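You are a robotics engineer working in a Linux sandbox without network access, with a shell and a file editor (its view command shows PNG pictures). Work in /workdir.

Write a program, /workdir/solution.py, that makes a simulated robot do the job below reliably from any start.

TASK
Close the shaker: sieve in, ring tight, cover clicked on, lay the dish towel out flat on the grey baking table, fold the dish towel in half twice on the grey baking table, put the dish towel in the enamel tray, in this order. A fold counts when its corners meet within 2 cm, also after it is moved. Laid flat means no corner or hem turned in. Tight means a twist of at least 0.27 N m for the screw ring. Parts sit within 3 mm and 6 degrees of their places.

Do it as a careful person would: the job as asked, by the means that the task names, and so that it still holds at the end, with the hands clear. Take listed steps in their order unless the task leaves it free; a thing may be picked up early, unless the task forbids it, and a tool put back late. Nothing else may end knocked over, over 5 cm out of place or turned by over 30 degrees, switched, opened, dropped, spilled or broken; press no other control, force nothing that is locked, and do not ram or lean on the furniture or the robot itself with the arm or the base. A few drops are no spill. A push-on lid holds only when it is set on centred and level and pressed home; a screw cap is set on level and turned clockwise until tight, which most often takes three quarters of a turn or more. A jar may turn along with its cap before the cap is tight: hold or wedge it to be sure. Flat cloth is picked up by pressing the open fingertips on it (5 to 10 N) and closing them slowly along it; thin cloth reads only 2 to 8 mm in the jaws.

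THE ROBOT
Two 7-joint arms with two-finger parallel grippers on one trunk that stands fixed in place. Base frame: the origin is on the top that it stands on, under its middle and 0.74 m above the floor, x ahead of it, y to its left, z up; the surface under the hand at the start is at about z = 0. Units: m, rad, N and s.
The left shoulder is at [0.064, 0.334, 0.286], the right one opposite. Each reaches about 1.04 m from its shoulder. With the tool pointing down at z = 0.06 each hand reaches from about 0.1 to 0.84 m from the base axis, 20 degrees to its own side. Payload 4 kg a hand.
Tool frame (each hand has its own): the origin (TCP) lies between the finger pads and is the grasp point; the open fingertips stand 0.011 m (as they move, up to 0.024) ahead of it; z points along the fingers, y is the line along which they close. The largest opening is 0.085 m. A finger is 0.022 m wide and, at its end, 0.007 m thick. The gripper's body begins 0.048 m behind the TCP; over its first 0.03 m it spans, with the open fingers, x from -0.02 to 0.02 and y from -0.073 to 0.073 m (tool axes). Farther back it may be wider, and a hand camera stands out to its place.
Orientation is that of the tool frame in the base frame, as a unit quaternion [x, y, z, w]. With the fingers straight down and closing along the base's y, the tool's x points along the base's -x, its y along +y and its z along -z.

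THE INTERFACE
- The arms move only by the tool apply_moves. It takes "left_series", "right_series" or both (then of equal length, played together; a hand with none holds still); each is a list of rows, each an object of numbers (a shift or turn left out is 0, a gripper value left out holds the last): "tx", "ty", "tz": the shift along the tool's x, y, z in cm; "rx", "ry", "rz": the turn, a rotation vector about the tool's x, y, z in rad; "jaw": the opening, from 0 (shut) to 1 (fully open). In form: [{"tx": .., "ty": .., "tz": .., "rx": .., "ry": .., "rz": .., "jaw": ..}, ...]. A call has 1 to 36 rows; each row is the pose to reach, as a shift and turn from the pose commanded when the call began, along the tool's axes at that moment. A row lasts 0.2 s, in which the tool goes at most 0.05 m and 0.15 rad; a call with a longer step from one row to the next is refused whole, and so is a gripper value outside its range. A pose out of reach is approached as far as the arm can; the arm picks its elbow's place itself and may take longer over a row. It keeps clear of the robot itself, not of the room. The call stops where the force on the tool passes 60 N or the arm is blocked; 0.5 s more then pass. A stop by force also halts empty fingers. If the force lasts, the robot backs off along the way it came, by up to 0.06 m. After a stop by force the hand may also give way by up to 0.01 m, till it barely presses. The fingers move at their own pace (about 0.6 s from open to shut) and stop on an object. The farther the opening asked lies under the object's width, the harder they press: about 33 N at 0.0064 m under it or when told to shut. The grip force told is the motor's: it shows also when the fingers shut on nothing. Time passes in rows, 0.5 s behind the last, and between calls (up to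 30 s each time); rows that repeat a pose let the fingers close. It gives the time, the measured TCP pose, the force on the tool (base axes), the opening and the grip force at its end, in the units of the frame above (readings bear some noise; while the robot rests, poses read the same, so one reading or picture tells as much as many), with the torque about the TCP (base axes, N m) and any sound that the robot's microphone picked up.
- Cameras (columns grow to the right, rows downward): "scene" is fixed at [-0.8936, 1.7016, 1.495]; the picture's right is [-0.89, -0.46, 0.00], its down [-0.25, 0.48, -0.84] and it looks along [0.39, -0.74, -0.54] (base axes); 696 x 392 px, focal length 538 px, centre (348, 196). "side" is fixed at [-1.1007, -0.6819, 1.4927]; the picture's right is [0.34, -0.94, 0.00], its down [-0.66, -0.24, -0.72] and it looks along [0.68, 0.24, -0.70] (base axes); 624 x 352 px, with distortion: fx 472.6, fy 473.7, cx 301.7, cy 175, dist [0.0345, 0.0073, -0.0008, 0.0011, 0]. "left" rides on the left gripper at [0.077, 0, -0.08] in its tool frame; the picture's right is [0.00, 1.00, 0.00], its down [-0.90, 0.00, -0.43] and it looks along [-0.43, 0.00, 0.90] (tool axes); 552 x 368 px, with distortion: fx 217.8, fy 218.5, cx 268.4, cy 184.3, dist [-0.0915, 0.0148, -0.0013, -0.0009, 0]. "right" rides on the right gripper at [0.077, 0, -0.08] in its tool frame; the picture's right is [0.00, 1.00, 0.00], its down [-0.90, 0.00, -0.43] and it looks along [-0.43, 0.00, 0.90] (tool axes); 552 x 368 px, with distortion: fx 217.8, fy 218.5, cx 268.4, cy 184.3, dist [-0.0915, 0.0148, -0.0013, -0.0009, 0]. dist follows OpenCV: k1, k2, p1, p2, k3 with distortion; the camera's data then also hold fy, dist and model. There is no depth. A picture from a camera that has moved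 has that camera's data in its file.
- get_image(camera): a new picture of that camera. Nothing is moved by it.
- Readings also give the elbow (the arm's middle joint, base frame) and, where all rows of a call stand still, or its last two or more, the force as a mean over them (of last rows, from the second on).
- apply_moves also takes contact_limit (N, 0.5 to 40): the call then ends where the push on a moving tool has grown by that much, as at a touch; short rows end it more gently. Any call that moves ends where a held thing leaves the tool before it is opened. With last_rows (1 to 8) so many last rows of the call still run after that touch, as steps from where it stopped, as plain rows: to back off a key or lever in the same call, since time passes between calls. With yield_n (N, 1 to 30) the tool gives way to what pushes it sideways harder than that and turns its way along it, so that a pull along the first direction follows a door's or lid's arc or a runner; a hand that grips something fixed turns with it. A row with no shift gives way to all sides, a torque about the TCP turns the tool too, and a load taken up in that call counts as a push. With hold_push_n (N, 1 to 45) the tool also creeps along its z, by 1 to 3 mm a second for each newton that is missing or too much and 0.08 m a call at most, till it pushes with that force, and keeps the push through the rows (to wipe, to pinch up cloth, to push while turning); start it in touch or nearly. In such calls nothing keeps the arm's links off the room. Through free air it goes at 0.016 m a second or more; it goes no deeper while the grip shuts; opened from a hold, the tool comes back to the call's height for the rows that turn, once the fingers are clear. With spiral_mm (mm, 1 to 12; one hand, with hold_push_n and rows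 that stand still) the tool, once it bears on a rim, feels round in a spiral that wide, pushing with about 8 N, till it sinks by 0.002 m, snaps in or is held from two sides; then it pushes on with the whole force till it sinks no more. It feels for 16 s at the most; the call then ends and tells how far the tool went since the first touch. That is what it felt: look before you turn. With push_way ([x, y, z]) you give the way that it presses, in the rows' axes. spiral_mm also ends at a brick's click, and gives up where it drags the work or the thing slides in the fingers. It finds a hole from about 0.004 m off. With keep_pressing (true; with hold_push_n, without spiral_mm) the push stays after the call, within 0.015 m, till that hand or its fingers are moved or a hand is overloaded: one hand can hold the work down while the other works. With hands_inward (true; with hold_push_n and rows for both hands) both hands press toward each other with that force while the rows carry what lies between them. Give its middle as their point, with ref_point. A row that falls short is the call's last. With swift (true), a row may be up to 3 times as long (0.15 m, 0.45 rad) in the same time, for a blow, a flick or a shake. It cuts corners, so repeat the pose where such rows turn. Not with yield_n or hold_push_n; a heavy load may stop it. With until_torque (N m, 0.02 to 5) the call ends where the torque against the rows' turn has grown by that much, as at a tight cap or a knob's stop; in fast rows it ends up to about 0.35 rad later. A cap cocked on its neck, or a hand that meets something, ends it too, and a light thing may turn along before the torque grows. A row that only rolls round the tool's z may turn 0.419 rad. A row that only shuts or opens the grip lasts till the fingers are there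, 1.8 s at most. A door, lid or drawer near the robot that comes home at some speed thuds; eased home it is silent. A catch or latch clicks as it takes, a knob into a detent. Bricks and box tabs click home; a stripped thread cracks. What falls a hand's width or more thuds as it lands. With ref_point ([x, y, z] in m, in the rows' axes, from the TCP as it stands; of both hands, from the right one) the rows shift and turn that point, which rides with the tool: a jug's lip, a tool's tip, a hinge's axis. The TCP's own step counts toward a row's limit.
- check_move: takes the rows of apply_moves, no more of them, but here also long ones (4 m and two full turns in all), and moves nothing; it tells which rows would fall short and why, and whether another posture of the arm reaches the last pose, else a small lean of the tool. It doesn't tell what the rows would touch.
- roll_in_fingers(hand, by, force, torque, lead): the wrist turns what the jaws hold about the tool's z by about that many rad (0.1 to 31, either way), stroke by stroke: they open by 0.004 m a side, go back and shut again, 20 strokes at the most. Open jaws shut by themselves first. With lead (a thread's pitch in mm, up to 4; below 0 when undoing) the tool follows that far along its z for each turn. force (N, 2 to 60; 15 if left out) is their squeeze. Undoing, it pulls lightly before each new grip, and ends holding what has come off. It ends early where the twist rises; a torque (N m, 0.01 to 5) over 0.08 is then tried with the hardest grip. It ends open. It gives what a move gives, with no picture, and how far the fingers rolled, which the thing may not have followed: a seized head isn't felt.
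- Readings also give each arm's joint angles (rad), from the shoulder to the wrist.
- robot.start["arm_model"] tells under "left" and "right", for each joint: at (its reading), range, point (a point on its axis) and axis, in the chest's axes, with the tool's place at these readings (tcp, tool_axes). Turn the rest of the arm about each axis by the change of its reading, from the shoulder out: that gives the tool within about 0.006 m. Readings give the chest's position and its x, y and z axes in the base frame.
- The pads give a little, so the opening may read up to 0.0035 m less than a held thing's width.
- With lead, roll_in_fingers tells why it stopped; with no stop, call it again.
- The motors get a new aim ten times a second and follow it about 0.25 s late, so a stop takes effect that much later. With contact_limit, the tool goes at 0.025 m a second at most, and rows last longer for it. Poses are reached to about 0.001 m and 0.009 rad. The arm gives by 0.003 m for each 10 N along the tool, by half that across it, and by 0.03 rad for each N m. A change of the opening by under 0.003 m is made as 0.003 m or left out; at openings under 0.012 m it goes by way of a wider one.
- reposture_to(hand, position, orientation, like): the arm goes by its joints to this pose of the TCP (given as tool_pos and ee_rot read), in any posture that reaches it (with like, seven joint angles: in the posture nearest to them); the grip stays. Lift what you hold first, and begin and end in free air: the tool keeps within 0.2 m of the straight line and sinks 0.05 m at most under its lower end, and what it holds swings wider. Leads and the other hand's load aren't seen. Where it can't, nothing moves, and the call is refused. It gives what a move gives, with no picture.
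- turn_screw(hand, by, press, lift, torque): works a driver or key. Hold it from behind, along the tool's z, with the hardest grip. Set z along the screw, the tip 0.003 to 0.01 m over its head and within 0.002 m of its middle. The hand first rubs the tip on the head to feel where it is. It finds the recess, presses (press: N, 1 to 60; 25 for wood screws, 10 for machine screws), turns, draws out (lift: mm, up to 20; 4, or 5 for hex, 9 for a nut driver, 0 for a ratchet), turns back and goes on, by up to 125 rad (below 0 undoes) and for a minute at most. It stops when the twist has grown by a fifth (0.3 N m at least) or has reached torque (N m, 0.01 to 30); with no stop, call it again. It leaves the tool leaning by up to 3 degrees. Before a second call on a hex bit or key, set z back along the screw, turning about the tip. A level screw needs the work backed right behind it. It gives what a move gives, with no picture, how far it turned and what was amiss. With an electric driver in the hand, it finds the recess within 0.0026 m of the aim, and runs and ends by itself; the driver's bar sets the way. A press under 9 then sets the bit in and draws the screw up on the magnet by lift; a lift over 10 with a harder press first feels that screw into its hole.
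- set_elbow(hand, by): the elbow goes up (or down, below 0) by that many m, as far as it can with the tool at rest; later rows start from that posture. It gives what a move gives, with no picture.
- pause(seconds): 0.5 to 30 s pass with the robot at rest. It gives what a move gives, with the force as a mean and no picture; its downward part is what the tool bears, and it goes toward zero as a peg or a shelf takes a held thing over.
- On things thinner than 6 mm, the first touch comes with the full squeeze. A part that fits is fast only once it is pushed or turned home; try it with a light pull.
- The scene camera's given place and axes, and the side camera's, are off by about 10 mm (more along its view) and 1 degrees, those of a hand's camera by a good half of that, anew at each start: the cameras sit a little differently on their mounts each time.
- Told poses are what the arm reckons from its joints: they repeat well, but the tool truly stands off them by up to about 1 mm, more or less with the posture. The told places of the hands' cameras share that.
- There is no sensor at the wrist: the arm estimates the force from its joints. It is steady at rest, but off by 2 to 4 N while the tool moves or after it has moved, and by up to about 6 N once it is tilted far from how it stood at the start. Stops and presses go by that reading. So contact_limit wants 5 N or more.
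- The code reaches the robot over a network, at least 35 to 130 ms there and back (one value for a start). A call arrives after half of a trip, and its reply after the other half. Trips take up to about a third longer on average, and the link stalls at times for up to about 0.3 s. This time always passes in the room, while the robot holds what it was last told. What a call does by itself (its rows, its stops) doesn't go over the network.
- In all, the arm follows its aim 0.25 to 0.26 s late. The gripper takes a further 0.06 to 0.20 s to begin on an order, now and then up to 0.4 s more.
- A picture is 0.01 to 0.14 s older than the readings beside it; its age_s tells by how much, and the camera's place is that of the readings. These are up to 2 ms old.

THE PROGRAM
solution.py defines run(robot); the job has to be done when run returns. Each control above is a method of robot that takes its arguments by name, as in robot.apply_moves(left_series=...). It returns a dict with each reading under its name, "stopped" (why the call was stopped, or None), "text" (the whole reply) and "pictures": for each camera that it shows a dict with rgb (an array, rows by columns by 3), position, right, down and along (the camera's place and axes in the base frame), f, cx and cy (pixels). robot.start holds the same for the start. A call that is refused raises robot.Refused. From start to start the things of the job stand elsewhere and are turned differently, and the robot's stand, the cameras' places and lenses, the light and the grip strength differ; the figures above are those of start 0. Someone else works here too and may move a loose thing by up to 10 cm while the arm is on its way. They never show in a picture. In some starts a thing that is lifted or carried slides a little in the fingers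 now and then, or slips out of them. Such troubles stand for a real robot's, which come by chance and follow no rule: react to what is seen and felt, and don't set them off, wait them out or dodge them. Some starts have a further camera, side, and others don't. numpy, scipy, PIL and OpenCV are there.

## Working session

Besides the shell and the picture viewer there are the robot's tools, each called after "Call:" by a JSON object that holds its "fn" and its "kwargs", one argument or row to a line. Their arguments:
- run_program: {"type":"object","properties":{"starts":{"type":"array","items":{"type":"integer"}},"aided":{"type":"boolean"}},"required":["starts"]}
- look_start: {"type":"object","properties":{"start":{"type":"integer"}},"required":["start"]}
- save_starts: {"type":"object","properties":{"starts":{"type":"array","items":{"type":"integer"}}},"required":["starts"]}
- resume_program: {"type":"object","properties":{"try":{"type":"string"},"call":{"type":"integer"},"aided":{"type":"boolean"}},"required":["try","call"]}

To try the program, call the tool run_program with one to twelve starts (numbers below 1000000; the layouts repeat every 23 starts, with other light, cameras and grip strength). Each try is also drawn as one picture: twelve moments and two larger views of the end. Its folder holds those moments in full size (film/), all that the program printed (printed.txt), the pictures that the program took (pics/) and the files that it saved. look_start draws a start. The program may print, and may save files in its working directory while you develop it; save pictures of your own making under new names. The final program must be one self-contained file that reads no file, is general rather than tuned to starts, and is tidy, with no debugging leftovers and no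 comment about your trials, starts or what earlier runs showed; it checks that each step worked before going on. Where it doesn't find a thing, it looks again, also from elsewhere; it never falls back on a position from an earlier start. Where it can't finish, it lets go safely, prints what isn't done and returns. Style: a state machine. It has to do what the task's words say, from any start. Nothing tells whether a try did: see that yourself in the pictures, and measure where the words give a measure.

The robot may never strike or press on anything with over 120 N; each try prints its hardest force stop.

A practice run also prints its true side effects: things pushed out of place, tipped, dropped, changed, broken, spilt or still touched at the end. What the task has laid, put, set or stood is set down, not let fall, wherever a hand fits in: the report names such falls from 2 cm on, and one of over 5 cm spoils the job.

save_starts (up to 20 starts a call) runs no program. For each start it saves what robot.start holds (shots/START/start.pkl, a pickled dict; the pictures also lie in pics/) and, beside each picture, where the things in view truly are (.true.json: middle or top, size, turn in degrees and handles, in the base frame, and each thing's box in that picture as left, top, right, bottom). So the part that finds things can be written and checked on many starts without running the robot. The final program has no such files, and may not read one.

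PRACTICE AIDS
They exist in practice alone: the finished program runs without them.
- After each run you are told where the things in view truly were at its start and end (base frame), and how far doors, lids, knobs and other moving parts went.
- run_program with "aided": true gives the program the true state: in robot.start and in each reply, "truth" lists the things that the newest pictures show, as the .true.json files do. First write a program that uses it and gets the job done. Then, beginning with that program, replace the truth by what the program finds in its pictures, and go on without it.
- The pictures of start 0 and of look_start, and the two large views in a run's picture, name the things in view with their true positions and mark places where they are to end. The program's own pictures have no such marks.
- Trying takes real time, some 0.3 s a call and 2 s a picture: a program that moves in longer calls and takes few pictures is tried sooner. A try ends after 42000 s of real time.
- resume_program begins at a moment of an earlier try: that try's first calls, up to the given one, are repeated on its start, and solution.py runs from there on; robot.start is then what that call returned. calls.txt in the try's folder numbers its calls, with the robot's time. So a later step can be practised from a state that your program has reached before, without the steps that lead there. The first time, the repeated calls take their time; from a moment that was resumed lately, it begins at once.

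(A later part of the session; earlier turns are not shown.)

```bash
cd /workdir; sed -n 290,350p src/f_towel.py; echo -----; cat src/e_sight.py
```

```text
        snap(self.eyes, 'hang', [other])  # DEV
        arms.go(pose(-0.17, 0.55, 1.35), pose(0.1, 0.29, 1.0), {**pose(0.34, 0.06, 0.6), other: self.SURVEY[other]},
                pose(0.4, 0.04, 0.6), soft=3)
        self.check_hold(hand)
        return self.outline(other)

    def untangle(self, tips=()):
        """Hand over hand until two opposite corners are held, then lay the towel out by them."""
        arms, tip = self.arms, min(tips, key=lambda tip: tip.angle, default=None)
        if tip is None:
            hand = self.take_first()
        else:
            hand = 'left' if tip.place[1] > 0 else 'right'
            self.approach({OTHER[hand]: self.ASIDE[OTHER[hand]]})
            self.take(hand, tip)
        for least in (0.55, 0.44, 0.44, 0):
            tips, other = self.drag(hand).tips(), OTHER[hand]
            if not tips:
                raise Failed("the towel's tail is not in view")
            tail = max(tips, key=lambda tip: norm(tip.place - arms.place(hand)))
            length = norm((tail.place - arms.place(hand))[:2])
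            say('tail', tail.place, tail.angle, 'length', length)  # DEV
            self.take(other, tail)
            if length > least:
                return self.lay_out({h: inward(h, 0) for h in HANDS}, 1, 0.28, 0.28)
            self.release(hand)
            hand = other

    def spread(self, ends, centre):
        """Lift the towel by the ends of a long hem and lay it out with the other side up."""
        tips = dict(zip(HANDS, sorted(ends, key=lambda end: -end.place[1])))
        way = np.sign(np.cross(centre - tips['right'].place, tips['left'].place - tips['right'].place)[2])
        turns = {h: wrapped(heading(vec(-way, -SIDE[h])) - heading(tips[h].out)) for h in HANDS}
        say('spread', way, turns)  # DEV
        self.pinch_tips(tips, turns)
        self.check_layers(dict.fromkeys(HANDS, THINNEST), 0.005)
        yaws = {h: yaw_of(self.arms.axes(h)) + turns[h] for h in HANDS}
        self.lay_out({h: down(yaws[h] + wrapped(-way * SIDE[h] * PI / 4 - yaws[h], PI)) for h in HANDS}, way, 0.26, 0.32)

    def lay_out(self, upright, way, widest, depth):
        """Let the towel hang between the hands, `depth` long, and lay it down along x, this way."""
        arms, start = self.arms, self.NEAR if way > 0 else self.FAR
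        half = min(widest, norm((arms.place('left') - arms.place('right'))[:2]) / 2 - 0.01)

        def both(run, z, aside=0.0, width=0):
            x = start + way * run
            lean = leaning(-X, np.interp(x, (0.3, 0.6, 0.7), (-0.15, 0.2 + 0.4 * z, 0.35 + 1.1 * z)))
            return {h: holding(vec(x, SIDE[h] * (half + aside), z), lean @ leaning(Y * SIDE[h], 0.5) @ upright[h], width)
                    for h in HANDS}

        arms.go({h: to(off_wall(at_height(arms.place(h), 0.1))) for h in HANDS}, both(0.2, 0.28), both(0.08, 0.37), both(0, 0.37), soft=3)
        self.check_hold(*HANDS)
        arms.go(both(0, 0.37, widest - half), step=0.003, contact_limit=6)
        half = (self.tip('left') - self.tip('right'))[1] / 2 - 0.003
        snap(self.eyes, 'taut', ['left'])  # DEV
        run = depth + 0.04
        arms.go(both(0, depth + 0.015), *[both(*step) for step in trailing(depth, run)], soft=3)
        self.check_hold(*HANDS)
        self.last_held = [self.tip(h) for h in HANDS]
        snap(self.eyes, 'laid')  # DEV
        arms.go({**both(run, 0.016, 0, 0.03), 'rows': 2})
-----


# ---------------------------------------------------------------- seeing the towel and the tray

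LONG, SHORT = 0.49, 0.337       # the towel's sides
CHECK = 0.035                   # from one of its stripes to the next
Tip = collections.namedtuple('Tip', 'place out angle')
Corner = collections.namedtuple('Corner', 'tip height blunt lack')


def disc(radius):
    return cv2.getStructuringElement(cv2.MORPH_ELLIPSE, (2 * radius + 1,) * 2)


def skew(corners):
    """How far a four-sided shape leans: the shift of its second end, toward the robot, against the first."""
    sides = np.roll(corners, -1, axis=0) - corners
    return (sides[0] - sides[2]) @ unit(sides[1] - sides[3]) / 2


def dye(view):
    """How much of the towel's red each pixel shows; wood and enamel, which are yellow too, show none."""
    return view.redness - np.maximum(view.yellowness, 0) * 0.8


class Plan:
    """Views joined into a map of a level plane, with a pixel to the millimetre (rows along x, columns along y)."""

    def __init__(self, views, centre, reach, solids=(), height=0.002):
        self.origin = vec(centre[0] - reach[0], centre[1] - reach[1], height)
        cells = np.moveaxis(np.mgrid[:int(2000 * reach[0]), :int(2000 * reach[1])], 0, -1)
        points = self.world(cells)
        self.dye, self.level, self.yellow, best = (np.zeros(cells.shape[:2], np.float32) for _ in range(4))
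        for view in views:
            coarse = view.project(self.world(np.moveaxis(np.mgrid[1.5:len(cells):4, 1.5:cells.shape[1]:4], 0, -1)))
            pixels = cv2.resize(coarse.astype(np.float32), None, fx=4, fy=4)[:len(cells), :cells.shape[1]]
            pixels = np.pad(pixels, [(0, n - m) for n, m in zip(cells.shape, pixels.shape)], 'edge')
            sharpness = (sample(view.clear(solids, 4), pixels) > 0.99) * (view.place[2] - height) / norm(points - view.place) ** 3
            better = sharpness > best
            for target, image in ((self.dye, dye(view)), (self.level, view.level), (self.yellow, view.yellowness)):
                target[better] = sample(image, pixels)[better]
            best = np.maximum(best, sharpness)
        self.seen = best > 0

    def world(self, cells):
        return self.origin + np.concatenate([cells * 0.001, np.zeros(np.shape(cells)[:-1] + (1,))], axis=-1)

    def at(self, image, points):
        return sample(image.astype(np.float32), (points - self.origin)[..., 1::-1] * 1000)

    def grain(self, points, way):
        """How well the checks round these points run along and across a direction, from -1 to 1."""
        smooth = cv2.GaussianBlur(self.dye, (0, 0), 1.5)
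        slope = (cv2.Sobel(smooth, -1, 0, 1) + 1j * cv2.Sobel(smooth, -1, 1, 0)) * np.exp(-1j * heading(way))
        power = np.abs(slope) ** 2 * cv2.erode(self.seen.astype(np.uint8), disc(5))
        fit, misfit = (self.at(cv2.blur(power * wave(4 * np.angle(slope)), (36, 36)), points) for wave in (np.cos, np.sin))
        return fit / (np.hypot(fit, misfit) + 1e-3)

    def towel(self):
        """The cells that the towel covers: its checks, with the pale stripes between them closed."""
        dyed = self.dye > np.maximum(0.1, 0.45 * cv2.dilate(self.dye, disc(3)))
        dyed = cv2.morphologyEx(dyed.astype(np.uint8), cv2.MORPH_OPEN, np.ones((3, 3)))
        dyed &= cv2.dilate((self.dye > 0.45).astype(np.uint8), disc(16))
        patches = blobs(cv2.morphologyEx(dyed, cv2.MORPH_CLOSE, disc(9)), 6000)
        if not patches:
            raise Failed('the towel is not in view')
        return patches[0]


class Outline:
    """The edge of the towel on a plan, as points in order round it."""

    def __init__(self, plan):
        self.plan, self.mask = plan, plan.towel()
        cells = max(cv2.findContours(self.mask.astype(np.uint8), cv2.RETR_EXTERNAL, cv2.CHAIN_APPROX_NONE)[0], key=len)
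        self.area, cells = cv2.contourArea(cells) * 1e-6, cells[:, 0, ::-1]
        self.points = plan.world(cells) * [1, 1, 0]
        self.true = cv2.erode(plan.seen.astype(np.uint8), disc(4), borderValue=0)[tuple(cells.T)] > 0
        self.centre = plan.world(np.argwhere(self.mask).mean(axis=0)) * [1, 1, 0]

    def line(self, start, end):
        """The straight piece of edge near a stretch: a point on it, and its direction."""
        along = unit(end - start)
        offsets = self.points[self.true] - start
        near = (0 < offsets @ along) & (offsets @ along < norm(end - start)) & (np.abs(offsets @ np.cross(Z, along)) < 0.02)
        if near.sum() < 25:
            raise Failed("the towel's edge is not in view")
        dx, dy, x, y = cv2.fitLine((offsets[near, :2] * 1000).astype(np.float32), cv2.DIST_L1, 0, 0.01, 0.01).ravel()
        return start + vec(x, y, 0) / 1000, vec(dx, dy, 0) * np.sign(vec(dx, dy, 0) @ along)

    def corner(self, tip, first, second, stretch):
        """Where the edges that leave a tip in about these directions meet, as judged from a stretch of them."""
        for _ in range(2):
            (p, first), (q, second) = (self.line(tip + way * stretch[0], tip + way * stretch[1]) for way in (first, second))
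            if abs(first @ second) > 0.9:
                raise Failed('the towel has no corner there')
            tip = p + first * np.linalg.solve(np.c_[first[:2], -second[:2]], (q - p)[:2])[0]
        return tip

    def tips(self):
        """Where the outline comes to a point: the place, the way it points and its angle."""
        ring, found = gaussian_filter1d(self.points, 3, axis=0, mode='wrap'), []
        back, ahead = (unit(np.roll(ring, shift, axis=0) - ring) for shift in (26, -26))
        angles, out = np.arccos(np.clip((back * ahead).sum(axis=1), -1, 1)), -unit(back + ahead)
        convex = self.plan.at(self.mask, ring - out * 0.01) > self.plan.at(self.mask, ring + out * 0.01)
        angles[~convex | ~minimum_filter1d(self.true, 21, mode='wrap')] = PI
        for i in np.flatnonzero((angles == minimum_filter1d(angles, 51, mode='wrap')) & (angles < 2.5)):
            found.append(Tip(self.points[i], out[i], angles[i]))
        return found

    def long_hem(self, usable, shunned):
        """The two tips that are likeliest to be the ends of an uncovered long hem; None if there are none.

        Tips near the shunned places are second choice.
        """
        found = []
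        for first, second in itertools.combinations(filter(usable, self.tips()), 2):
            way, length = second.place - first.place, norm(second.place - first.place)
            if LONG - 0.075 < length < LONG + 0.025:
                line, inside = first.place + np.linspace(0.08, 0.92, 16)[:, None] * way, unit(np.cross(Z, way))
                inside *= np.sign(inside @ (self.centre - first.place))
                straight = self.plan.grain(line + inside * 0.028, way).mean()
                bare = 1 - self.plan.at(self.mask, line - inside * 0.02).mean()
                blunt = sum(max(0, tip.angle - 1.75) for tip in (first, second))
                score = straight + 0.5 * bare - blunt - 6 * abs(length - LONG)
                dislike = 0.3 * sum(norm(tip.place - place) < 0.08 for tip in (first, second) for place in shunned)
                say('hem', first.place, second.place, 'len %.3f straight %.2f bare %.2f blunt %.2f -> %.2f - %.1f' % (length, straight, bare, blunt, score, dislike))  # DEV
                if score > 0.25:
                    found.append((score - dislike, [first, second]))
        return max(found, key=lambda hem: hem[0])[1] if found else None

    def corners(self, stretch):
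        """The corners of a four-sided towel, anticlockwise, beginning with a long side that runs toward +y or +x."""
        centre, size, angle = cv2.minAreaRect((self.points[:, :2] * 1000).astype(np.float32))
        along = turned(Z * (math.radians(angle) + PI / 2 * (size[1] > size[0])))[:, 0]
        along *= np.sign(along @ (0.5, 1, 0))
        across = np.cross(Z, along)
        return np.array([self.corner((vec(*centre, 0) + along * a * max(size) / 2 + across * b * min(size) / 2) / 1000,
                                     -along * a, -across * b, stretch) for a, b in ((-1, -1), (1, -1), (1, 1), (-1, 1))])

    def bluntness(self, corners):
        return np.array([norm(self.points - corner).min() for corner in corners])

    def rectangle(self, long, short, slack, stretch=(0.022, 0.11)):
        """The corners, if the towel is a straight-sided rectangle of this size within the slack; else None."""
        try:
            corners = self.corners(stretch)
        except Failed:
            return None
        sides = np.roll(corners, -1, axis=0) - corners
        points = self.points[self.true & (norm(self.points[:, None] - corners).min(axis=1) > 0.05)]
        bulge = np.abs(np.einsum('psk,sk->ps', points[:, None] - corners, unit(np.cross(Z, sides)))).min(axis=1).max()
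        say('RECT', mm(corners[:, :2]), 'sides', mm(norm(sides)), 'bulge', mm(bulge), 'skew', mm(skew(corners)), 'blunt', mm(self.bluntness(corners)))  # DEV
        return corners if max(*np.abs(norm(sides) - (long, short) * 2), bulge, abs(skew(corners)) / 2) < slack else None

    def stripe_phase(self, start, end):
        """Where the stripes lie against the edge between two corners, as a complex number."""
        along, depths, phase = unit(end - start), np.arange(-0.02, 0.1, 0.0005), 0
        edge = start + np.arange(0.04, norm(end - start) - 0.04, 0.001)[:, None] * along
        dyed = self.plan.at(self.plan.dye, edge[:, None] + depths[:, None] * np.cross(Z, along))
        for first in range(0, len(edge) - 70, 35):
            profile = dyed[first:first + 70].mean(axis=0)
            depth = depths - depths[np.argmax(profile > 0.2 * profile[depths > 0.03].mean())]
            phase += (profile * (np.abs(depth - 0.006 - CHECK) < CHECK)) @ np.exp(2j * PI * depth / CHECK)
        return phase

    def pale_hems(self, corners):
        """Whether the flat towel ends in a pale stripe along its near and along its right side; opposite hems differ."""
        phases = np.array([self.stripe_phase(*side) for side in zip(corners, np.roll(corners, -1, axis=0))])
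        return (phases[[2, 3]] * phases[[0, 1]].conj()).imag > 0


def cloth_near(view, corner, out, solids):
    """The cloth that a close view shows round a corner: how far each point lies ahead of it along `out`, and aside."""
    ahead, aside = np.mgrid[-0.06:0.03:0.0005, -0.06:0.06:0.0005]
    pixels = view.project(corner + Z * 0.001 + ahead[..., None] * out + aside[..., None] * np.cross(Z, out))
    seen = sample(view.clear(solids), pixels) > 0.99
    near = cv2.dilate((sample(dye(view), pixels) > 0.4).astype(np.uint8), disc(24)) > 0
    warmth = sample(view.redness + view.yellowness, pixels)
    if (seen & ~near).any():
        warmth -= np.median(warmth[seen & ~near])
    cloth = (warmth > np.maximum(0.1, 0.4 * cv2.dilate(warmth, disc(3)))) & near & seen
    cloth = cv2.morphologyEx(cloth.astype(np.uint8), cv2.MORPH_OPEN, disc(2))
    for patch in blobs(cv2.morphologyEx(cloth, cv2.MORPH_CLOSE, disc(10))):
        return ahead[patch], aside[patch]
    raise Failed("the towel's corner is not in view")


def apex(ahead, aside):
    """Where the right angle lies that just takes in the cloth at a corner: how far ahead, and aside."""
    end = ahead > ahead.max() - 0.016
    first, second = (ahead + aside)[end].max(), (ahead - aside)[end].max()
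    return vec(first + second, first - second) / 2


def outer_corners(view, corner, out, solids):
    """The corners of a stack that stick out farthest toward either side."""
    ahead, aside = cloth_near(view, corner, out, solids)
    picks = [np.argmax(ahead + slant * aside - (ahead < ahead.max() - 0.03)) for slant in (-0.42, 0.42)]
    return [corner + ahead[i] * out + aside[i] * np.cross(Z, out) for i in picks]


def top_corner(view, corner, ways, pale):
    """The corner of a stack's top layer, by its checks. The ways lead inward from its long hem and from its short one."""
    depths, bands = np.arange(0.002, 0.002 + 2 * CHECK, 0.0005), np.arange(0.006, 0.054, 0.001)
    dyed = dye(view)
    for _ in range(3):
        shifts = []
        for way, other, stripe in zip(ways, ways[::-1], np.where(pale, 0.003, (0.024, 0.03))):
            checks = sample(dyed, view.project(corner + depths[:, None, None] * way + bands[:, None] * other))
            phases = -(np.hanning(len(depths)) * np.exp(2j * PI * (depths - stripe) / CHECK)) @ checks
            near, far = phases.reshape(2, -1).sum(axis=1)
            shifts.append((np.angle(near) + 0.75 * np.angle(near * far.conj())) * CHECK / (2 * PI))
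        corner = corner + shifts @ ways
    return corner


class Tray:
    """The enamel tray, found as a rectangle of its size that is creamier than the table."""

    HALF, RIM = vec(0.155, 0.125), 0.028

    def __init__(self, views):
        plan, cell = Plan(views, (0.2, -0.62), (0.264, 0.3), height=self.RIM), 3
        cream = np.clip((cv2.blur(plan.yellow, (5, 5)) - np.percentile(plan.yellow[plan.seen], 40)) / 0.025 - 1, -1, 1)
        votes = (cream * (plan.seen & ~cv2.dilate((plan.dye > 0.15).astype(np.uint8), disc(12)).astype(bool)))[::cell, ::cell]
        grid, fits = np.moveaxis(np.mgrid[-80:81, -80:81], 0, -1) * cell * 0.001, []
        for yaw in np.radians(np.arange(-90, 90, 2)):
            beyond = (np.abs(grid @ turned(Z * yaw)[:2, :2]) - self.HALF).max(axis=-1)
            band = (np.clip(-beyond / 0.002, -1, 1) * (np.abs(beyond) < 0.03)).astype(np.float32)
            score = cv2.filter2D(votes, -1, band, borderType=cv2.BORDER_CONSTANT) / np.abs(band).sum()
            fits.append((score.max(), yaw, np.array(np.unravel_index(score.argmax(), score.shape))))
        score, yaw, place = max(fits, key=lambda fit: fit[0])
        self.centre, self.axes = plan.world(place * cell) * [1, 1, 0], turned(Z * yaw)
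        say('TRAY', self.centre, round(math.degrees(yaw)), float(score))  # DEV
        if score < 0.45:
            raise Failed('the tray is not in view')

    def beyond(self, points):
        """How far points lie outside the rim (below 0: inside)."""
        return (np.abs((points - self.centre) @ self.axes)[..., :2] - self.HALF).max(axis=-1)


def red_patch(view, solids=()):
    """Where the towel lies as one view shows it, as points of the table; None if it does not show."""
    red = cv2.morphologyEx(((dye(view) > 0.45) * view.clear(solids)).astype(np.uint8), cv2.MORPH_OPEN, np.ones((2, 2)))
    for patch in blobs(cv2.morphologyEx(red, cv2.MORPH_CLOSE, disc(6)), 300)[:2]:
        points = view.on_plane(pixels_of(patch), 0.02) * [1, 1, 0]
        x, y, _ = np.median(points, axis=0)
        if -0.07 < x < WALL_X and WALL_Y < y < 0.47:
            return points
    return None
```

```bash
cd /workdir; cat src/a_base.py; cat dev/l.sh; ls dev; ls runs | tail -30
```

```text
"""Close a shaker, then lay out, fold and put away a dish towel, with two arms and their hand cameras."""
import collections
import contextlib
import itertools
import math
import os, pickle, time  # DEV

import cv2
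import numpy as np
from scipy.interpolate import CubicHermiteSpline
from scipy.ndimage import gaussian_filter1d, minimum_filter1d
from scipy.optimize import least_squares
from scipy.spatial.transform import Rotation as Rot

PI = math.pi
X, Y, Z = np.eye(3)
HANDS = ('left', 'right')
SIDE = {'left': 1, 'right': -1}
OTHER = {'left': 'right', 'right': 'left'}
SHOULDER = {h: np.array([0.06, 0.33 * SIDE[h], 0.286]) for h in HANDS}
OPEN = 0.085                    # widest opening of the jaws
LOOK_DOWN = 0.44                # pitch of a hand whose camera looks straight down
WALL_X, WALL_Y = 0.73, -0.925
CUPBOARD_X, CUPBOARD_Z = 0.405, 0.745
_log = []  # DEV
def say(*a):  # DEV
    if not _log: _log.append(open('log.txt', 'a', buffering=1))  # DEV
    print(*[np.round(x * 1.0, 4).tolist() if isinstance(x, (np.ndarray, float)) else x for x in a], file=_log[0])  # DEV


class Failed(Exception):
    """A step did not work out; the state machine decides what follows."""


class Parted(Failed):
    """A move ended because something that the fingers touched has left them."""


# ---------------------------------------------------------------- geometry

def vec(*values):
    return np.array(values, float)


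def norm(v):
    return np.linalg.norm(v, axis=-1)


def unit(v):
    return np.asarray(v, float) / np.maximum(norm(v), 1e-12)[..., None]


def turned(rotvec):
    return Rot.from_rotvec(rotvec).as_matrix()


def at_height(p, z):
    return vec(p[0], p[1], z)


def heading(v):
    return math.atan2(v[1], v[0])


def wrapped(angle, period=2 * PI):
    return (angle + period / 2) % period - period / 2


def down(yaw, pitch=0.0):
    """Fingers down. At yaw pi the camera is on the +x side; pitch leans the fingers toward the camera."""
    return turned(Z * yaw) @ np.diag([-1.0, 1.0, -1.0]) @ turned(Y * pitch)


def inward(hand, pitch, swing=0.0):
    """Fingers leaning toward the other arm with the camera beneath; swing points them toward +x."""
    return down(PI + SIDE[hand] * (PI / 2 + swing), -pitch)


def tip_ahead(width):
    """How far the fingertips stand ahead of the TCP at an opening."""
    return 0.011 + 0.013 * (1 - (width / OPEN) ** 2)


def to(position=None, axes=None, width=None):
    """One hand's part of a key pose; what is left out stays as it is."""
    return None if position is None else np.array(position, float), axes, width


def hand_spheres(position, axes, width):
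    """Centres and radii of spheres that stand for the fingers, the gripper, its camera and the wrist."""
    tip, half = tip_ahead(width), width / 2
    finger = [(half + 0.0035, tip - 0.003, 0.003), (half + 0.005, tip - 0.016, 0.005),
              (half + 0.009, tip - 0.034, 0.008), (0.6 * half + 0.036, -0.06, 0.013)]
    balls = [(x * max(0.004, 0.011 - r), y * s, z, r) for y, z, r in finger for x in (-1, 1) for s in (-1, 1)]
    balls += [(0, 0, -0.075, 0.03), (0, 0, -0.11, 0.042), (0, 0, -0.2, 0.05), (0, 0, -0.31, 0.055),
              (0.077, 0, -0.085, 0.025), (0.06, 0, -0.17, 0.04)]
    balls = np.array(balls)
    return position + balls[:, :3] @ axes.T, balls[:, 3]


def room_clearance(position, axes):
    """Distance of a hand's body from the table, the walls and the cupboard."""
    centres, radii = hand_spheres(position, axes, 0.04)
    x, y, z = centres[-10:].T
    cupboard = np.hypot(np.maximum(CUPBOARD_X - x, 0), np.maximum(CUPBOARD_Z - z, 0))
    return (np.min([cupboard, WALL_X - x, y - WALL_Y, z], axis=0) - radii[-10:]).min()


# ---------------------------------------------------------------- motion

class Chain:
    """Kinematics of one arm, used to choose plain elbow-up postures."""

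    def __init__(self, start, hand):
        model, chest = start['arm_model'][hand], np.array(start['chest position'])
        self.at, self.range = np.array(model['at']), np.array(model['range'])
        self.points, self.axes = np.array(model['point']) + chest, unit(model['axis'])
        self.tcp = np.array(model['tcp']) + chest
        self.tool = Rot.from_matrix(np.array(model['tool_axes']).T).as_matrix()

    def forward(self, joints):
        axes, shift = np.eye(3), np.zeros(3)
        for point, step in zip(self.points, turned(self.axes * (joints - self.at)[:, None])):
            shift, axes = shift + axes @ (point - step @ point), axes @ step
        return axes @ self.tcp + shift, axes @ self.tool

    def posture(self, position, axes):
        def misfit(joints):
            p, r = self.forward(joints)
            return np.r_[(p - position) * 10, Rot.from_matrix(r.T @ axes).as_rotvec() * 3,
                         joints * [0, 0.002, 0.02, 0, 0.004, 0, 0.002]]

        low, high = self.range[:, 0] + 0.05, self.range[:, 1] - 0.05
        low[5] = 0.05
        base = heading(position - self.points[0]) * self.axes[0][2]
        seeds = [np.clip([base, 0.5, 0, 1.6, 0, 1.0, roll], low + 0.01, high - 0.01) for roll in (0, 2, -2)]
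        return min((least_squares(misfit, q, bounds=(low, high)) for q in seeds), key=lambda fit: fit.cost).x


class Arms:
    """Moves both hands through key poses given in the base frame, and keeps the newest readings."""

    def __init__(self, robot):
        self.robot, self.reading = robot, robot.start
        self.snapped = False    # whether the microphone has picked up a snap
        self.calls, self.truth = 0, robot.start.get('truth')  # DEV
        if 'arm_model' not in robot.start: robot.start['arm_model'] = pickle.load(open('/workdir/shots/0/start.pkl', 'rb'))['arm_model']; robot.start.setdefault('chest position', [0, 0, 0.2858])  # DEV
        self.chain = {h: Chain(robot.start, h) for h in HANDS}

    def place(self, hand):
        return np.array(self.reading[hand + '_tool_pos'])

    def axes(self, hand):
        return Rot.from_quat(self.reading[hand + '_ee_rot']).as_matrix()

    def width(self, hand):
        return self.reading[hand + '_gripper_width']

    def force(self, hand):
        return np.array(self.reading[hand + '_force'])

    def call(self, control, **arguments):
        t0 = time.time(); self.calls += 1  # DEV
        try:
            reply = getattr(self.robot, control)(**arguments)
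        except self.robot.Refused as refusal:
            say(self.calls, control, 'REFUSED', refusal)  # DEV
            raise Failed(f'{control} was refused: {refusal}') from None
        self.snapped |= any(line.startswith('heard:') and ('snap' in line or 'click' in line) for line in reply['text'].split('\n'))
        if 'left_tool_pos' in reply:
            self.reading = reply
            say(self.calls, control[:5], 't=%.1f(%d)' % (reply['time'], time.time() - t0), *['%s %s F%s w%.4f g%d' % (h[0], np.round(self.place(h), 4).tolist(), reply[h + '_force'], self.width(h), reply[h + '_gripper_force']) for h in HANDS if h + '_series' in arguments or arguments.get('hand') == h])  # DEV
            [say('    |', l[:200]) for l in reply['text'].split('\n') if not l.startswith(('time:', 'left_', 'right_', 'chest', 'left joints', 'right joints', 'stops so'))]  # DEV
        if control == 'check_move' and 'short' in reply['text']: say(self.calls, 'check', reply['text'][:150])  # DEV
        if reply.get('truth'): self.truth = reply['truth']  # DEV
        return reply

    def series(self, hand, poses):
        """Rows for apply_moves that lead through these poses."""
        origin, frame = self.place(hand), self.axes(hand)
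        rows = []
        for position, axes, width in poses:
            change = np.r_[frame.T @ (position - origin) * 100, Rot.from_matrix(frame.T @ axes).as_rotvec()]
            rows.append(dict(zip(('tx', 'ty', 'tz', 'rx', 'ry', 'rz'), change.tolist())))
            if width is not None:
                rows[-1]['jaw'] = float(np.clip(width / OPEN, 0, 1))
        return rows

    def path(self, keys, step, soft):
        """One pose per row and hand. Corners are rounded over `soft` rows, else the ends are eased."""
        hands = [h for h in HANDS if any(h in key for key in keys)]
        now = {h: (self.place(h), self.axes(h)) for h in hands}
        poses = {h: [] for h in hands}
        for index, key in enumerate(keys):
            legs, count = {}, key.get('rows', 1)
            for h in hands:
                (p, r), (q, s, width) = now[h], key.get(h, to())
                now[h] = q, s = p if q is None else q, r if s is None else s
                legs[h] = p, r, q - p, Rot.from_matrix(r.T @ s).as_rotvec(), width
                count = max(count, math.ceil(max(norm(q - p) / step, norm(legs[h][3]) / 0.135)))
            shares = [1.0] * count
            if not soft and count >= 3 and index == len(keys) - 1:
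                shares[-1:] = [0.7, 0.3]
            if not soft and count >= 3 and index == 0:
                shares[:1] = [0.3, 0.7]
            for u in np.cumsum(shares) / sum(shares):
                for h, (p, r, shift, turn, width) in legs.items():
                    poses[h].append((p + shift * u, r @ turned(turn * u), width))
        for h in hands if soft else ():
            padded = [(self.place(h), self.axes(h), None)] * (soft - 1) + poses[h] + poses[h][-1:] * (soft - 1)
            windows = [padded[i:i + soft] for i in range(len(padded) - soft + 1)]
            poses[h] = [(np.mean([p for p, _, _ in w], axis=0),
                         Rot.from_matrix([r for _, r, _ in w]).mean().as_matrix(), w[0][2]) for w in windows]
        return poses

    def go(self, *keys, step=0.046, soft=0, **options):
        """Move through key poses, each a dict of hand: to(...), with 'rows' for its least duration."""
        poses = self.path(keys, step, soft)
        for h, rows in poses.items():
            least = min(0.008, room_clearance(self.place(h), self.axes(h)) - 0.002)
            if min(room_clearance(p, r) for p, r, _ in rows) < least:
                raise Failed(f'the {h} hand would come too near the furniture')
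        count = len(next(iter(poses.values())))
        size = math.ceil(count / math.ceil(count / 36))
        for first in range(0, count, size):
            rows = {h + '_series': self.series(h, poses[h][first:first + size]) for h in poses}
            reply = self.call('apply_moves', **rows, **options)
            if 'out of reach' in reply['text']:
                raise Failed('a pose was out of reach')
            if reply['stopped'] and 'as was asked' not in reply['text']:
                raise (Parted if 'left the tool' in reply['text'] else Failed)(reply['stopped'])
            if reply['stopped']:
                break
        return reply

    def move(self, hand, *keys, **options):
        return self.go(*[{hand: key} for key in keys], **options)

    def grip(self, hand, width, rows=2):
        return self.go({hand: to(width=width), 'rows': rows})

    def leave(self, *keys, **options):
        """Move with fingers that are not meant to keep what they touch."""
        for _ in range(3):
            with contextlib.suppress(Parted):
                return self.go(*keys, **options)
        return self.go(*keys, **options)

    def settle(self, hand, position, axes):
        """Take out what is left of the arm's following error."""
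        if norm((self.place(hand) - position)[:2]) > 0.0005:
            self.go({hand: to(position, axes), 'rows': 2})

    def feel(self, hand, shift, limit=6):
        """Move slowly until the hand or its load touches something; tells whether it did."""
        return bool(self.move(hand, to(self.place(hand) + shift), step=0.004, contact_limit=limit)['stopped'])

    def reaches(self, hand, *keys):
        poses = self.path([{hand: key} for key in keys], 1.0, 0)[hand]
        if min(room_clearance(p, r) for p, r, _ in poses) < 0.008:
            return False
        poses = poses[::-1][::math.ceil(len(poses) / 12)][::-1] if len(poses) > 36 else poses
        return 'fall short' not in self.call('check_move', **{hand + '_series': self.series(hand, poses)})['text']

    def reposture(self, hand, position, axes):
        position = np.array(position, float)
        self.call('reposture_to', hand=hand, position=position.tolist(),
                  orientation=Rot.from_matrix(axes).as_quat().tolist(),
                  like=self.chain[hand].posture(position, axes).tolist())

    def travel(self, hand, position, axes, width=None):
        """Go through free air: straight if the arm can, else by its joints."""
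        if self.reaches(hand, to(position, axes, width)):
            self.move(hand, to(position, axes, width))
        else:
            self.reposture(hand, position, axes)
            if width is not None:
                self.grip(hand, width)

d=${1:-$(ls -d runs/* | tail -1)}; echo $d; grep -v " pic " $d/log.txt | cut -c1-170 | grep -E "GAPS|STATE|FAILED|RECT|STAGG|INSIDE|SHIFT|BEND|g[1-9]|\|" | sed -E 's/apply //; s/ F\[[^]]*\]//g' | cut -c1-140
build.py
cfeat.py
cfeat2.py
cset.py
cshow.py
diff.py
dry.py
dry2.py
dry3.py
e_sight_air.py
f_towel_air.py
f_towel_v1.py
face.py
ff.py
first.py
flatcorn.py
fold_head.py
fold_tail.py
g.sh
gather.py
geo.py
hooks.py
l.sh
last.sh
layers.py
lib0.py
lib1.py
lib2.py
lint.py
load.py
mont.py
n
off.py
r.sh
second.py
seq.py
shear.py
spreads.py
stack.py
state_200.pkl
state_201.pkl
state_202.pkl
state_203.pkl
state_204.pkl
state_205.pkl
state_206.pkl
state_207.pkl
state_208.pkl
state_209.pkl
state_210.pkl
state_211.pkl
state_3.pkl
state_6.pkl
sum.sh
sumrule.py
sv.py
t.py
t1.py
t_const.py
t_parts.py
t_parts2.py
t_plan.py
t_tips.py
top.py
tow.py
x.sh
119_start200
119_start201
119_start202
119_start203
119_start204
119_start205
119_start206
119_start207
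119_start208
119_start209
119_start210
119_start211
120_start205
121_start205
122_start205
123_start205
124_start205
125_start205
126_start205
127_start205
128_start205
129_start205
130_start211
131_start211
132_start211
133_start211
134_start211
135_start211
136_start211
137_start211
```

```bash
cd /workdir; sed -n '/^class Folding/,$p' /tmp/src_119/f_towel.py; sed -n '/-- folding it/,$p' /tmp/src_119/z_main.py; cat dev/build.py
```

```text
class Folding(Towel):
    """Folds the towel by lifting it along a middle line and laying it down again, and draws it into the tray."""

    OVER_TRAY = [to(position, down(yaw * PI), OPEN)
                 for position, yaw in (((0.2, -0.63, 0.31), 0.8), ((0.36, -0.6, 0.33), 1), ((0.2, -0.74, 0.3), 0.6))]
    pale = None                 # whether the hems that end up on top show a pale stripe

    def grip_line(self, ends, insets, axes, width, clearance, thinnest):
        """Pinch the towel up across a line, near both its ends; the right hand's jaws have to read more than `thinnest`."""
        arms, outs = self.arms, {h: unit(ends[h] - ends[OTHER[h]]) for h in HANDS}
        spots = {h: (ends[h] - outs[h] * inset, axes[h], outs[h]) for h, inset in zip(HANDS, insets)}
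        say('LINE', mm(ends['left']), mm(ends['right']))  # DEV
        self.pinch(spots, width, 10, clearance)
        clear_of_cloth = {h: to(arms.place(h) + Z * 0.0065) for h in HANDS}
        with contextlib.suppress(Parted):
            arms.go(clear_of_cloth)     # this mostly takes the push off
        arms.leave(clear_of_cloth, {'rows': 1}, {**{h: to(width=0) for h in HANDS}, 'rows': 4})
        snap(self.eyes, 'closed')  # DEV
        again = {h: spots[h] for h in HANDS if arms.width(h) < THINNEST}
        if again:
            say('AGAIN', list(again))  # DEV
            self.release(*again)
            self.pinch(again, 0.04, 10, clearance)
        self.check_layers({'left': THINNEST, 'right': thinnest}, 0.009)

    def centred(self, ends, axes, width):
        """The ends of the upper layer's middle line, from close by.

        At the crease it lies halfway between the edges. At the hems, where the lower layer may stick out, a stripe shows it.
        """
        along = unit(ends['left'] - ends['right'])
        across = np.cross(Z, along)
        self.approach({h: to(ends[h] - along * SIDE[h] * 0.017 + Z * 0.09, axes, width) for h in HANDS})
        (middle, stripe), (other_middle, other_stripe) = (
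            Plan([self.eyes.look(h)], ends[h], (0.22, 0.1), self.red_things, 0.004).section(ends[h], across, -along * SIDE[h]) for h in HANDS)
        say('CENTRED', mm(list(ends.values())), np.round(vec(middle, stripe, other_middle, other_stripe) * 1000, 1))  # DEV
        return {'left': ends['left'] + across * middle, 'right': ends['right'] + across * (other_stripe + middle - stripe)}

    def fold(self, axes, depth, drag, end, turn, way, leans, lowest):
        """Lift the gripped line, turn it, and lay the towel down along `way`, dragging it, till the line is at `end`."""
        arms, run = self.arms, depth + drag
        held = {h: self.tip(h) for h in HANDS}
        middle, start = sum(held.values()) / 2, end - way * run

        def both(place, z, share, turn=turn):
            spin = turned(Z * turn)
            return {h: holding(at_height(place + spin @ (held[h] - middle), z), leaning(way, lean * share) @ spin @ axes[h], 0)
                    for h, lean in zip(HANDS, leans)}

        shares = np.linspace(0, 1, 2 + int(abs(turn) / 0.4))
        arms.go(both(middle, depth * 0.8, 0, 0),
                *[both(middle + (start - middle) * u, depth + 0.028, 0.2 * u, turn * u) for u in shares], soft=3)
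        self.check_hold(*HANDS)
        snap(self.eyes, 'apex', ['right'])  # DEV
        steps = trailing(depth, run - 0.015) + [(run, lowest)]
        arms.go(*[both(start + way * along, up, np.interp(along / (run - 0.015), (0.3, 1), (0.2, 1))) for along, up in steps], soft=3)
        self.check_hold(*HANDS)
        snap(self.eyes, 'landed', ['right'])  # DEV

    def slip_off(self, way, *hands):
        """Open hands that have laid a crease down along `way`, and draw them back from it."""
        self.arms.leave({**{h: holding(at_height(self.tip(h), 0.018), self.arms.axes(h), 0.025) for h in hands}, 'rows': 2})
        self.arms.leave({h: holding(self.tip(h) + way * 0.035 + Z * 0.057, leaning(way, -0.3) @ self.arms.axes(h)) for h in hands})

    def draw_taut(self, way, inset=0.115, pull=0.03, push=6):
        """The left fingers press on the hems while the right hand, which holds the crease, takes the slack out of all layers."""
        arms, axes = self.arms, down(heading(way) - PI / 2)
        spot = self.tip('right') - way * inset + axes[:, 0] * 0.005
        self.slip_off(way, 'left')
        self.approach({'left': holding(at_height(spot, 0.05), axes, 0)})
        arms.leave({'left': holding(at_height(spot, 0.007), axes)})
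        arms.call('apply_moves', left_series=[{}] * 4, hold_push_n=push, keep_pressing=True)
        snap(self.eyes, 'pressed', ['left'])  # DEV
        with contextlib.suppress(Parted):
            arms.move('right', to(arms.place('right') + way * pull), step=0.005)
        snap(self.eyes, 'taut', ['left'])  # DEV
        self.slip_off(way, 'right')
        arms.leave({'left': to(arms.place('left') + Z * 0.05)})

    def first_fold(self, outline, corners):
        """The short hems come together; the crease ends up on the left.

        The halves hang askew, one way or the other by which side is up; jaws that close aslant make up for it.
        """
        landing = Y * 0.0025    # the lower half loses twice as much as it is laid down
        ends = {'left': outline.middle(*corners[:2]) - landing, 'right': outline.middle(*corners[2:]) - landing}
        back, far = unit(ends['right'] - ends['left']), ends['left'][0]
        off_the_wall = {'left': np.interp(far, (0.675, 0.7), (0.425, 0.6)), 'right': np.interp(far, (0.675, 0.7), (0.275, 0.55))}
        self.pale = outline.pale_hems(corners)
        aslant = turned(Z * (0.2 if self.pale[0] == self.pale[1] else -0.2))
        say('PALE', self.pale)  # DEV
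        axes = {h: leaning(back, off_the_wall[h]) @ down(heading(back)) for h in HANDS}
        self.grip_line(ends, (0.017, 0.017), {h: aslant @ axes[h] for h in HANDS}, 0.046, 0.003, THINNEST)
        self.fold(axes, LONG / 2 - 0.012, 0.1, vec(0.46, 0.13, 0), -heading(-back), Y, (0.6, 0.6), 0.013)
        self.slip_off(Y, *HANDS)

    def second_fold(self, outline, corners):
        """The long hems come together; the new crease ends up on the right."""
        ends = dict(zip(HANDS, sorted((outline.middle(*corners[:2]), outline.middle(*corners[2:])), key=lambda end: -end[1])))
        yaw, way = heading(ends['left'] - ends['right']), unit(vec(0.1, -1, 0))
        ends = self.centred(ends, down(yaw), 0.052)
        axes = dict.fromkeys(HANDS, down(yaw))
        self.grip_line(ends, (0.017, 0.025), axes, 0.052, 0.006, FOUR_LAYERS)
        self.fold(axes, SHORT / 2 - 0.015, 0.13, vec(0.44, -0.09, 0), wrapped(heading(way) - PI / 2 - yaw), way, (0.7, 0.9), 0.009)
        self.draw_taut(way)

    def corner_gap(self, hand, corners, index):
        """How far apart the towel's own corners lie at this corner of the twice folded towel, as seen from close above."""
        corner, out, sides = corners[index], outward(corners)[index], corners[[index - 1, (index + 1) % 4]] - corners[index]
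        ways, axes = unit(sides[np.argsort(norm(sides))]), off_shoulder(hand, corner - out * 0.077) @ down(heading(out) + PI)
        before = to(self.arms.place(hand), self.arms.axes(hand))
        self.approach({hand: to(corner + Z * 0.144 - axes @ (0.077, 0, -0.08), axes, OPEN)})
        view = self.eyes.look(hand)
        self.approach({hand: before})
        tips = np.array([top_corner(view, corner + (ways.sum(axis=0) + Z) * 0.008, ways, self.pale),
                         *outer_corners(view, corner + Z * 0.004, out, self.red_things)])[:, :2]
        say('STAGGER', hand, mm(norm(tips[:, None] - tips).max()), mm(tips), mm(corner), np.round(ways, 3).tolist())  # DEV
        return norm(tips[:, None] - tips).max()

    def find_tray(self):
        views = []
        for station in self.OVER_TRAY:
            self.approach({**self.SURVEY, 'right': station})
            views.append(self.eyes.look('right'))
            try:
                return Tray(views)
            except Failed:
                pass
        raise Failed('the tray was not found')

    @staticmethod
    def tow_path(tip, back, tray):
        """The way for the towing fingers, from a curve for the point 0.2 m behind them that the towel turns about."""
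        trail = tray.axes @ turned(Z * np.interp(heading(tray.axes[:, 0]), (-0.2, 0), (0.76, 0.65)))[:, 0]
        first, last = tip + back * 0.225, tray.centre - tray.axes @ (0.089, 0.056, 0) + trail * 0.2
        knots = np.array([first, (0.44, -0.33, 0), last + trail * 0.16, last])
        curve = CubicHermiteSpline((0, 1), knots[::3], 3 * np.diff(knots, axis=0)[::2])
        shares = np.linspace(0.12, 1, 10)
        return curve(shares) + 0.2 * unit(curve(shares, 1)), unit(curve(shares, 1))

    def put_away(self, corners, tray):
        """Grip all layers at the corner where the creases meet, and tow the towel over the table into the tray."""
        arms, index = self.arms, np.argmin(corners @ (1, 1, 0))
        tip, out = corners[index], outward(corners)[index]
        axes = pinch_axes('right', tip, out, 0.3)
        self.pinch({'right': (tip - out * 0.0255, axes, out)}, 0.065, 8, 0.008, step=0.0048)
        self.check_layers({'right': FOUR_LAYERS + 0.0005}, 0.018)
        keys = [holding(at_height(tip - out * 0.01, 0.021), axes, 0)]
        points, ways = self.tow_path(tip, unit(corners[index - 2] - tip), tray)
        for point, way in zip(points, ways):
            height = min(np.interp(tray.beyond(point), (0.03, 0.16), (0.09, 0.022)), 0.04 + 0.7 * norm(point - points[-1]))
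            spin = turned(Z * (heading(way) - heading(out)))
            keys.append(holding(at_height(point, height), off_shoulder('right', point) @ spin @ axes))
        arms.move('right', *keys, to(keys[-1][0] - Z * 0.024), soft=3)
        self.check_hold('right')
        snap(self.eyes, 'towed', ['right'])  # DEV
        self.release('right', width=0.03)

    def see_in_tray(self, tray):
        """The towel's outline in the tray, and whether all of it lies inside the rim."""
        self.approach({'right': self.OVER_TRAY[0]})
        view = self.eyes.look('right')
        with contextlib.suppress(Failed):
            tray = Tray([view])
        over_rim, lying = (Outline(Plan([view], tray.centre, (0.26, 0.26), height=height)) for height in (Tray.RIM, 0.012))
        draw(self.arms, lying)  # DEV
        say('INSIDE', tray.beyond(over_rim.points).max())  # DEV
        return lying, tray.beyond(over_rim.points).max() < 0.012
    # -- folding it and putting it away

    def first_fold(self):
        self.flaws, self.spreads, self.pulls = None, 0, 0
        self.folding.first_fold(self.outline, self.corners)
        return 'inspect half'

    def see_packet(self, long, short, height):
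        for _ in range(2):
            self.outline = self.folding.survey(height)
            self.corners = self.outline.rectangle(long, short, 0.019)
            if self.corners is not None:
                return
        raise Failed('the corners do not meet')

    def inspect_half(self):
        self.see_packet(SHORT + 0.004, LONG / 2 - 0.01, 0.004)
        return 'second fold'

    def second_fold(self):
        self.folding.second_fold(self.outline, self.corners)
        return 'find tray'

    def find_tray(self):
        self.tray = self.folding.find_tray()
        return 'inspect quarter'

    def inspect_quarter(self):
        self.see_packet(LONG / 2, SHORT / 2, 0.008)
        gap = self.folding.corner_gap('left', self.corners, np.argmax(self.corners @ (1, 1, 0)))
        if gap > 0.018:
            raise Failed(f'the corners lie {1000 * gap:.0f} mm apart')
        return 'put away'

    def put_away(self):
        self.folding.put_away(self.corners, self.tray)
        return 'inspect tray'

    def inspect_tray(self):
        self.outline, inside = self.folding.see_in_tray(self.tray)
        corners = self.outline.rectangle(LONG / 2, SHORT / 2, 0.028)
        if not inside or corners is None:
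            raise Failed('the towel does not lie folded inside the tray')
        gap = self.folding.corner_gap('right', corners, np.argmax(corners @ self.tray.axes @ (1, 1, 0)))
        if gap > 0.018:
            raise Failed(f'the corners lie {1000 * gap:.0f} mm apart')
        return 'done'

    def take_out(self):
        self.spreading.untangle([Tip(self.outline.centre + Z * 0.005, X, 0)])
        return 'inspect'


def run(robot):
    Job(robot).run()
import sys,glob,re
"usage: build.py [final] [test.py]"
parts=[open(f).read() for f in sorted(glob.glob('/workdir/src/[a-z]_*.py'))]
src=''.join(parts)
args=sys.argv[1:]
if 'final' in args:
    src=''.join(l for l in src.splitlines(True) if not l.rstrip().endswith('# DEV'))
    src=re.sub(r'\n{4,}','\n\n\n',src).rstrip()+'\n'
else:
    src+='\n'+open('/workdir/dev/hooks.py').read()
    for a in args: src+='\n'+open(a).read()
open('/workdir/solution.py','w').write(src)
compile(src,'solution.py','exec')
```

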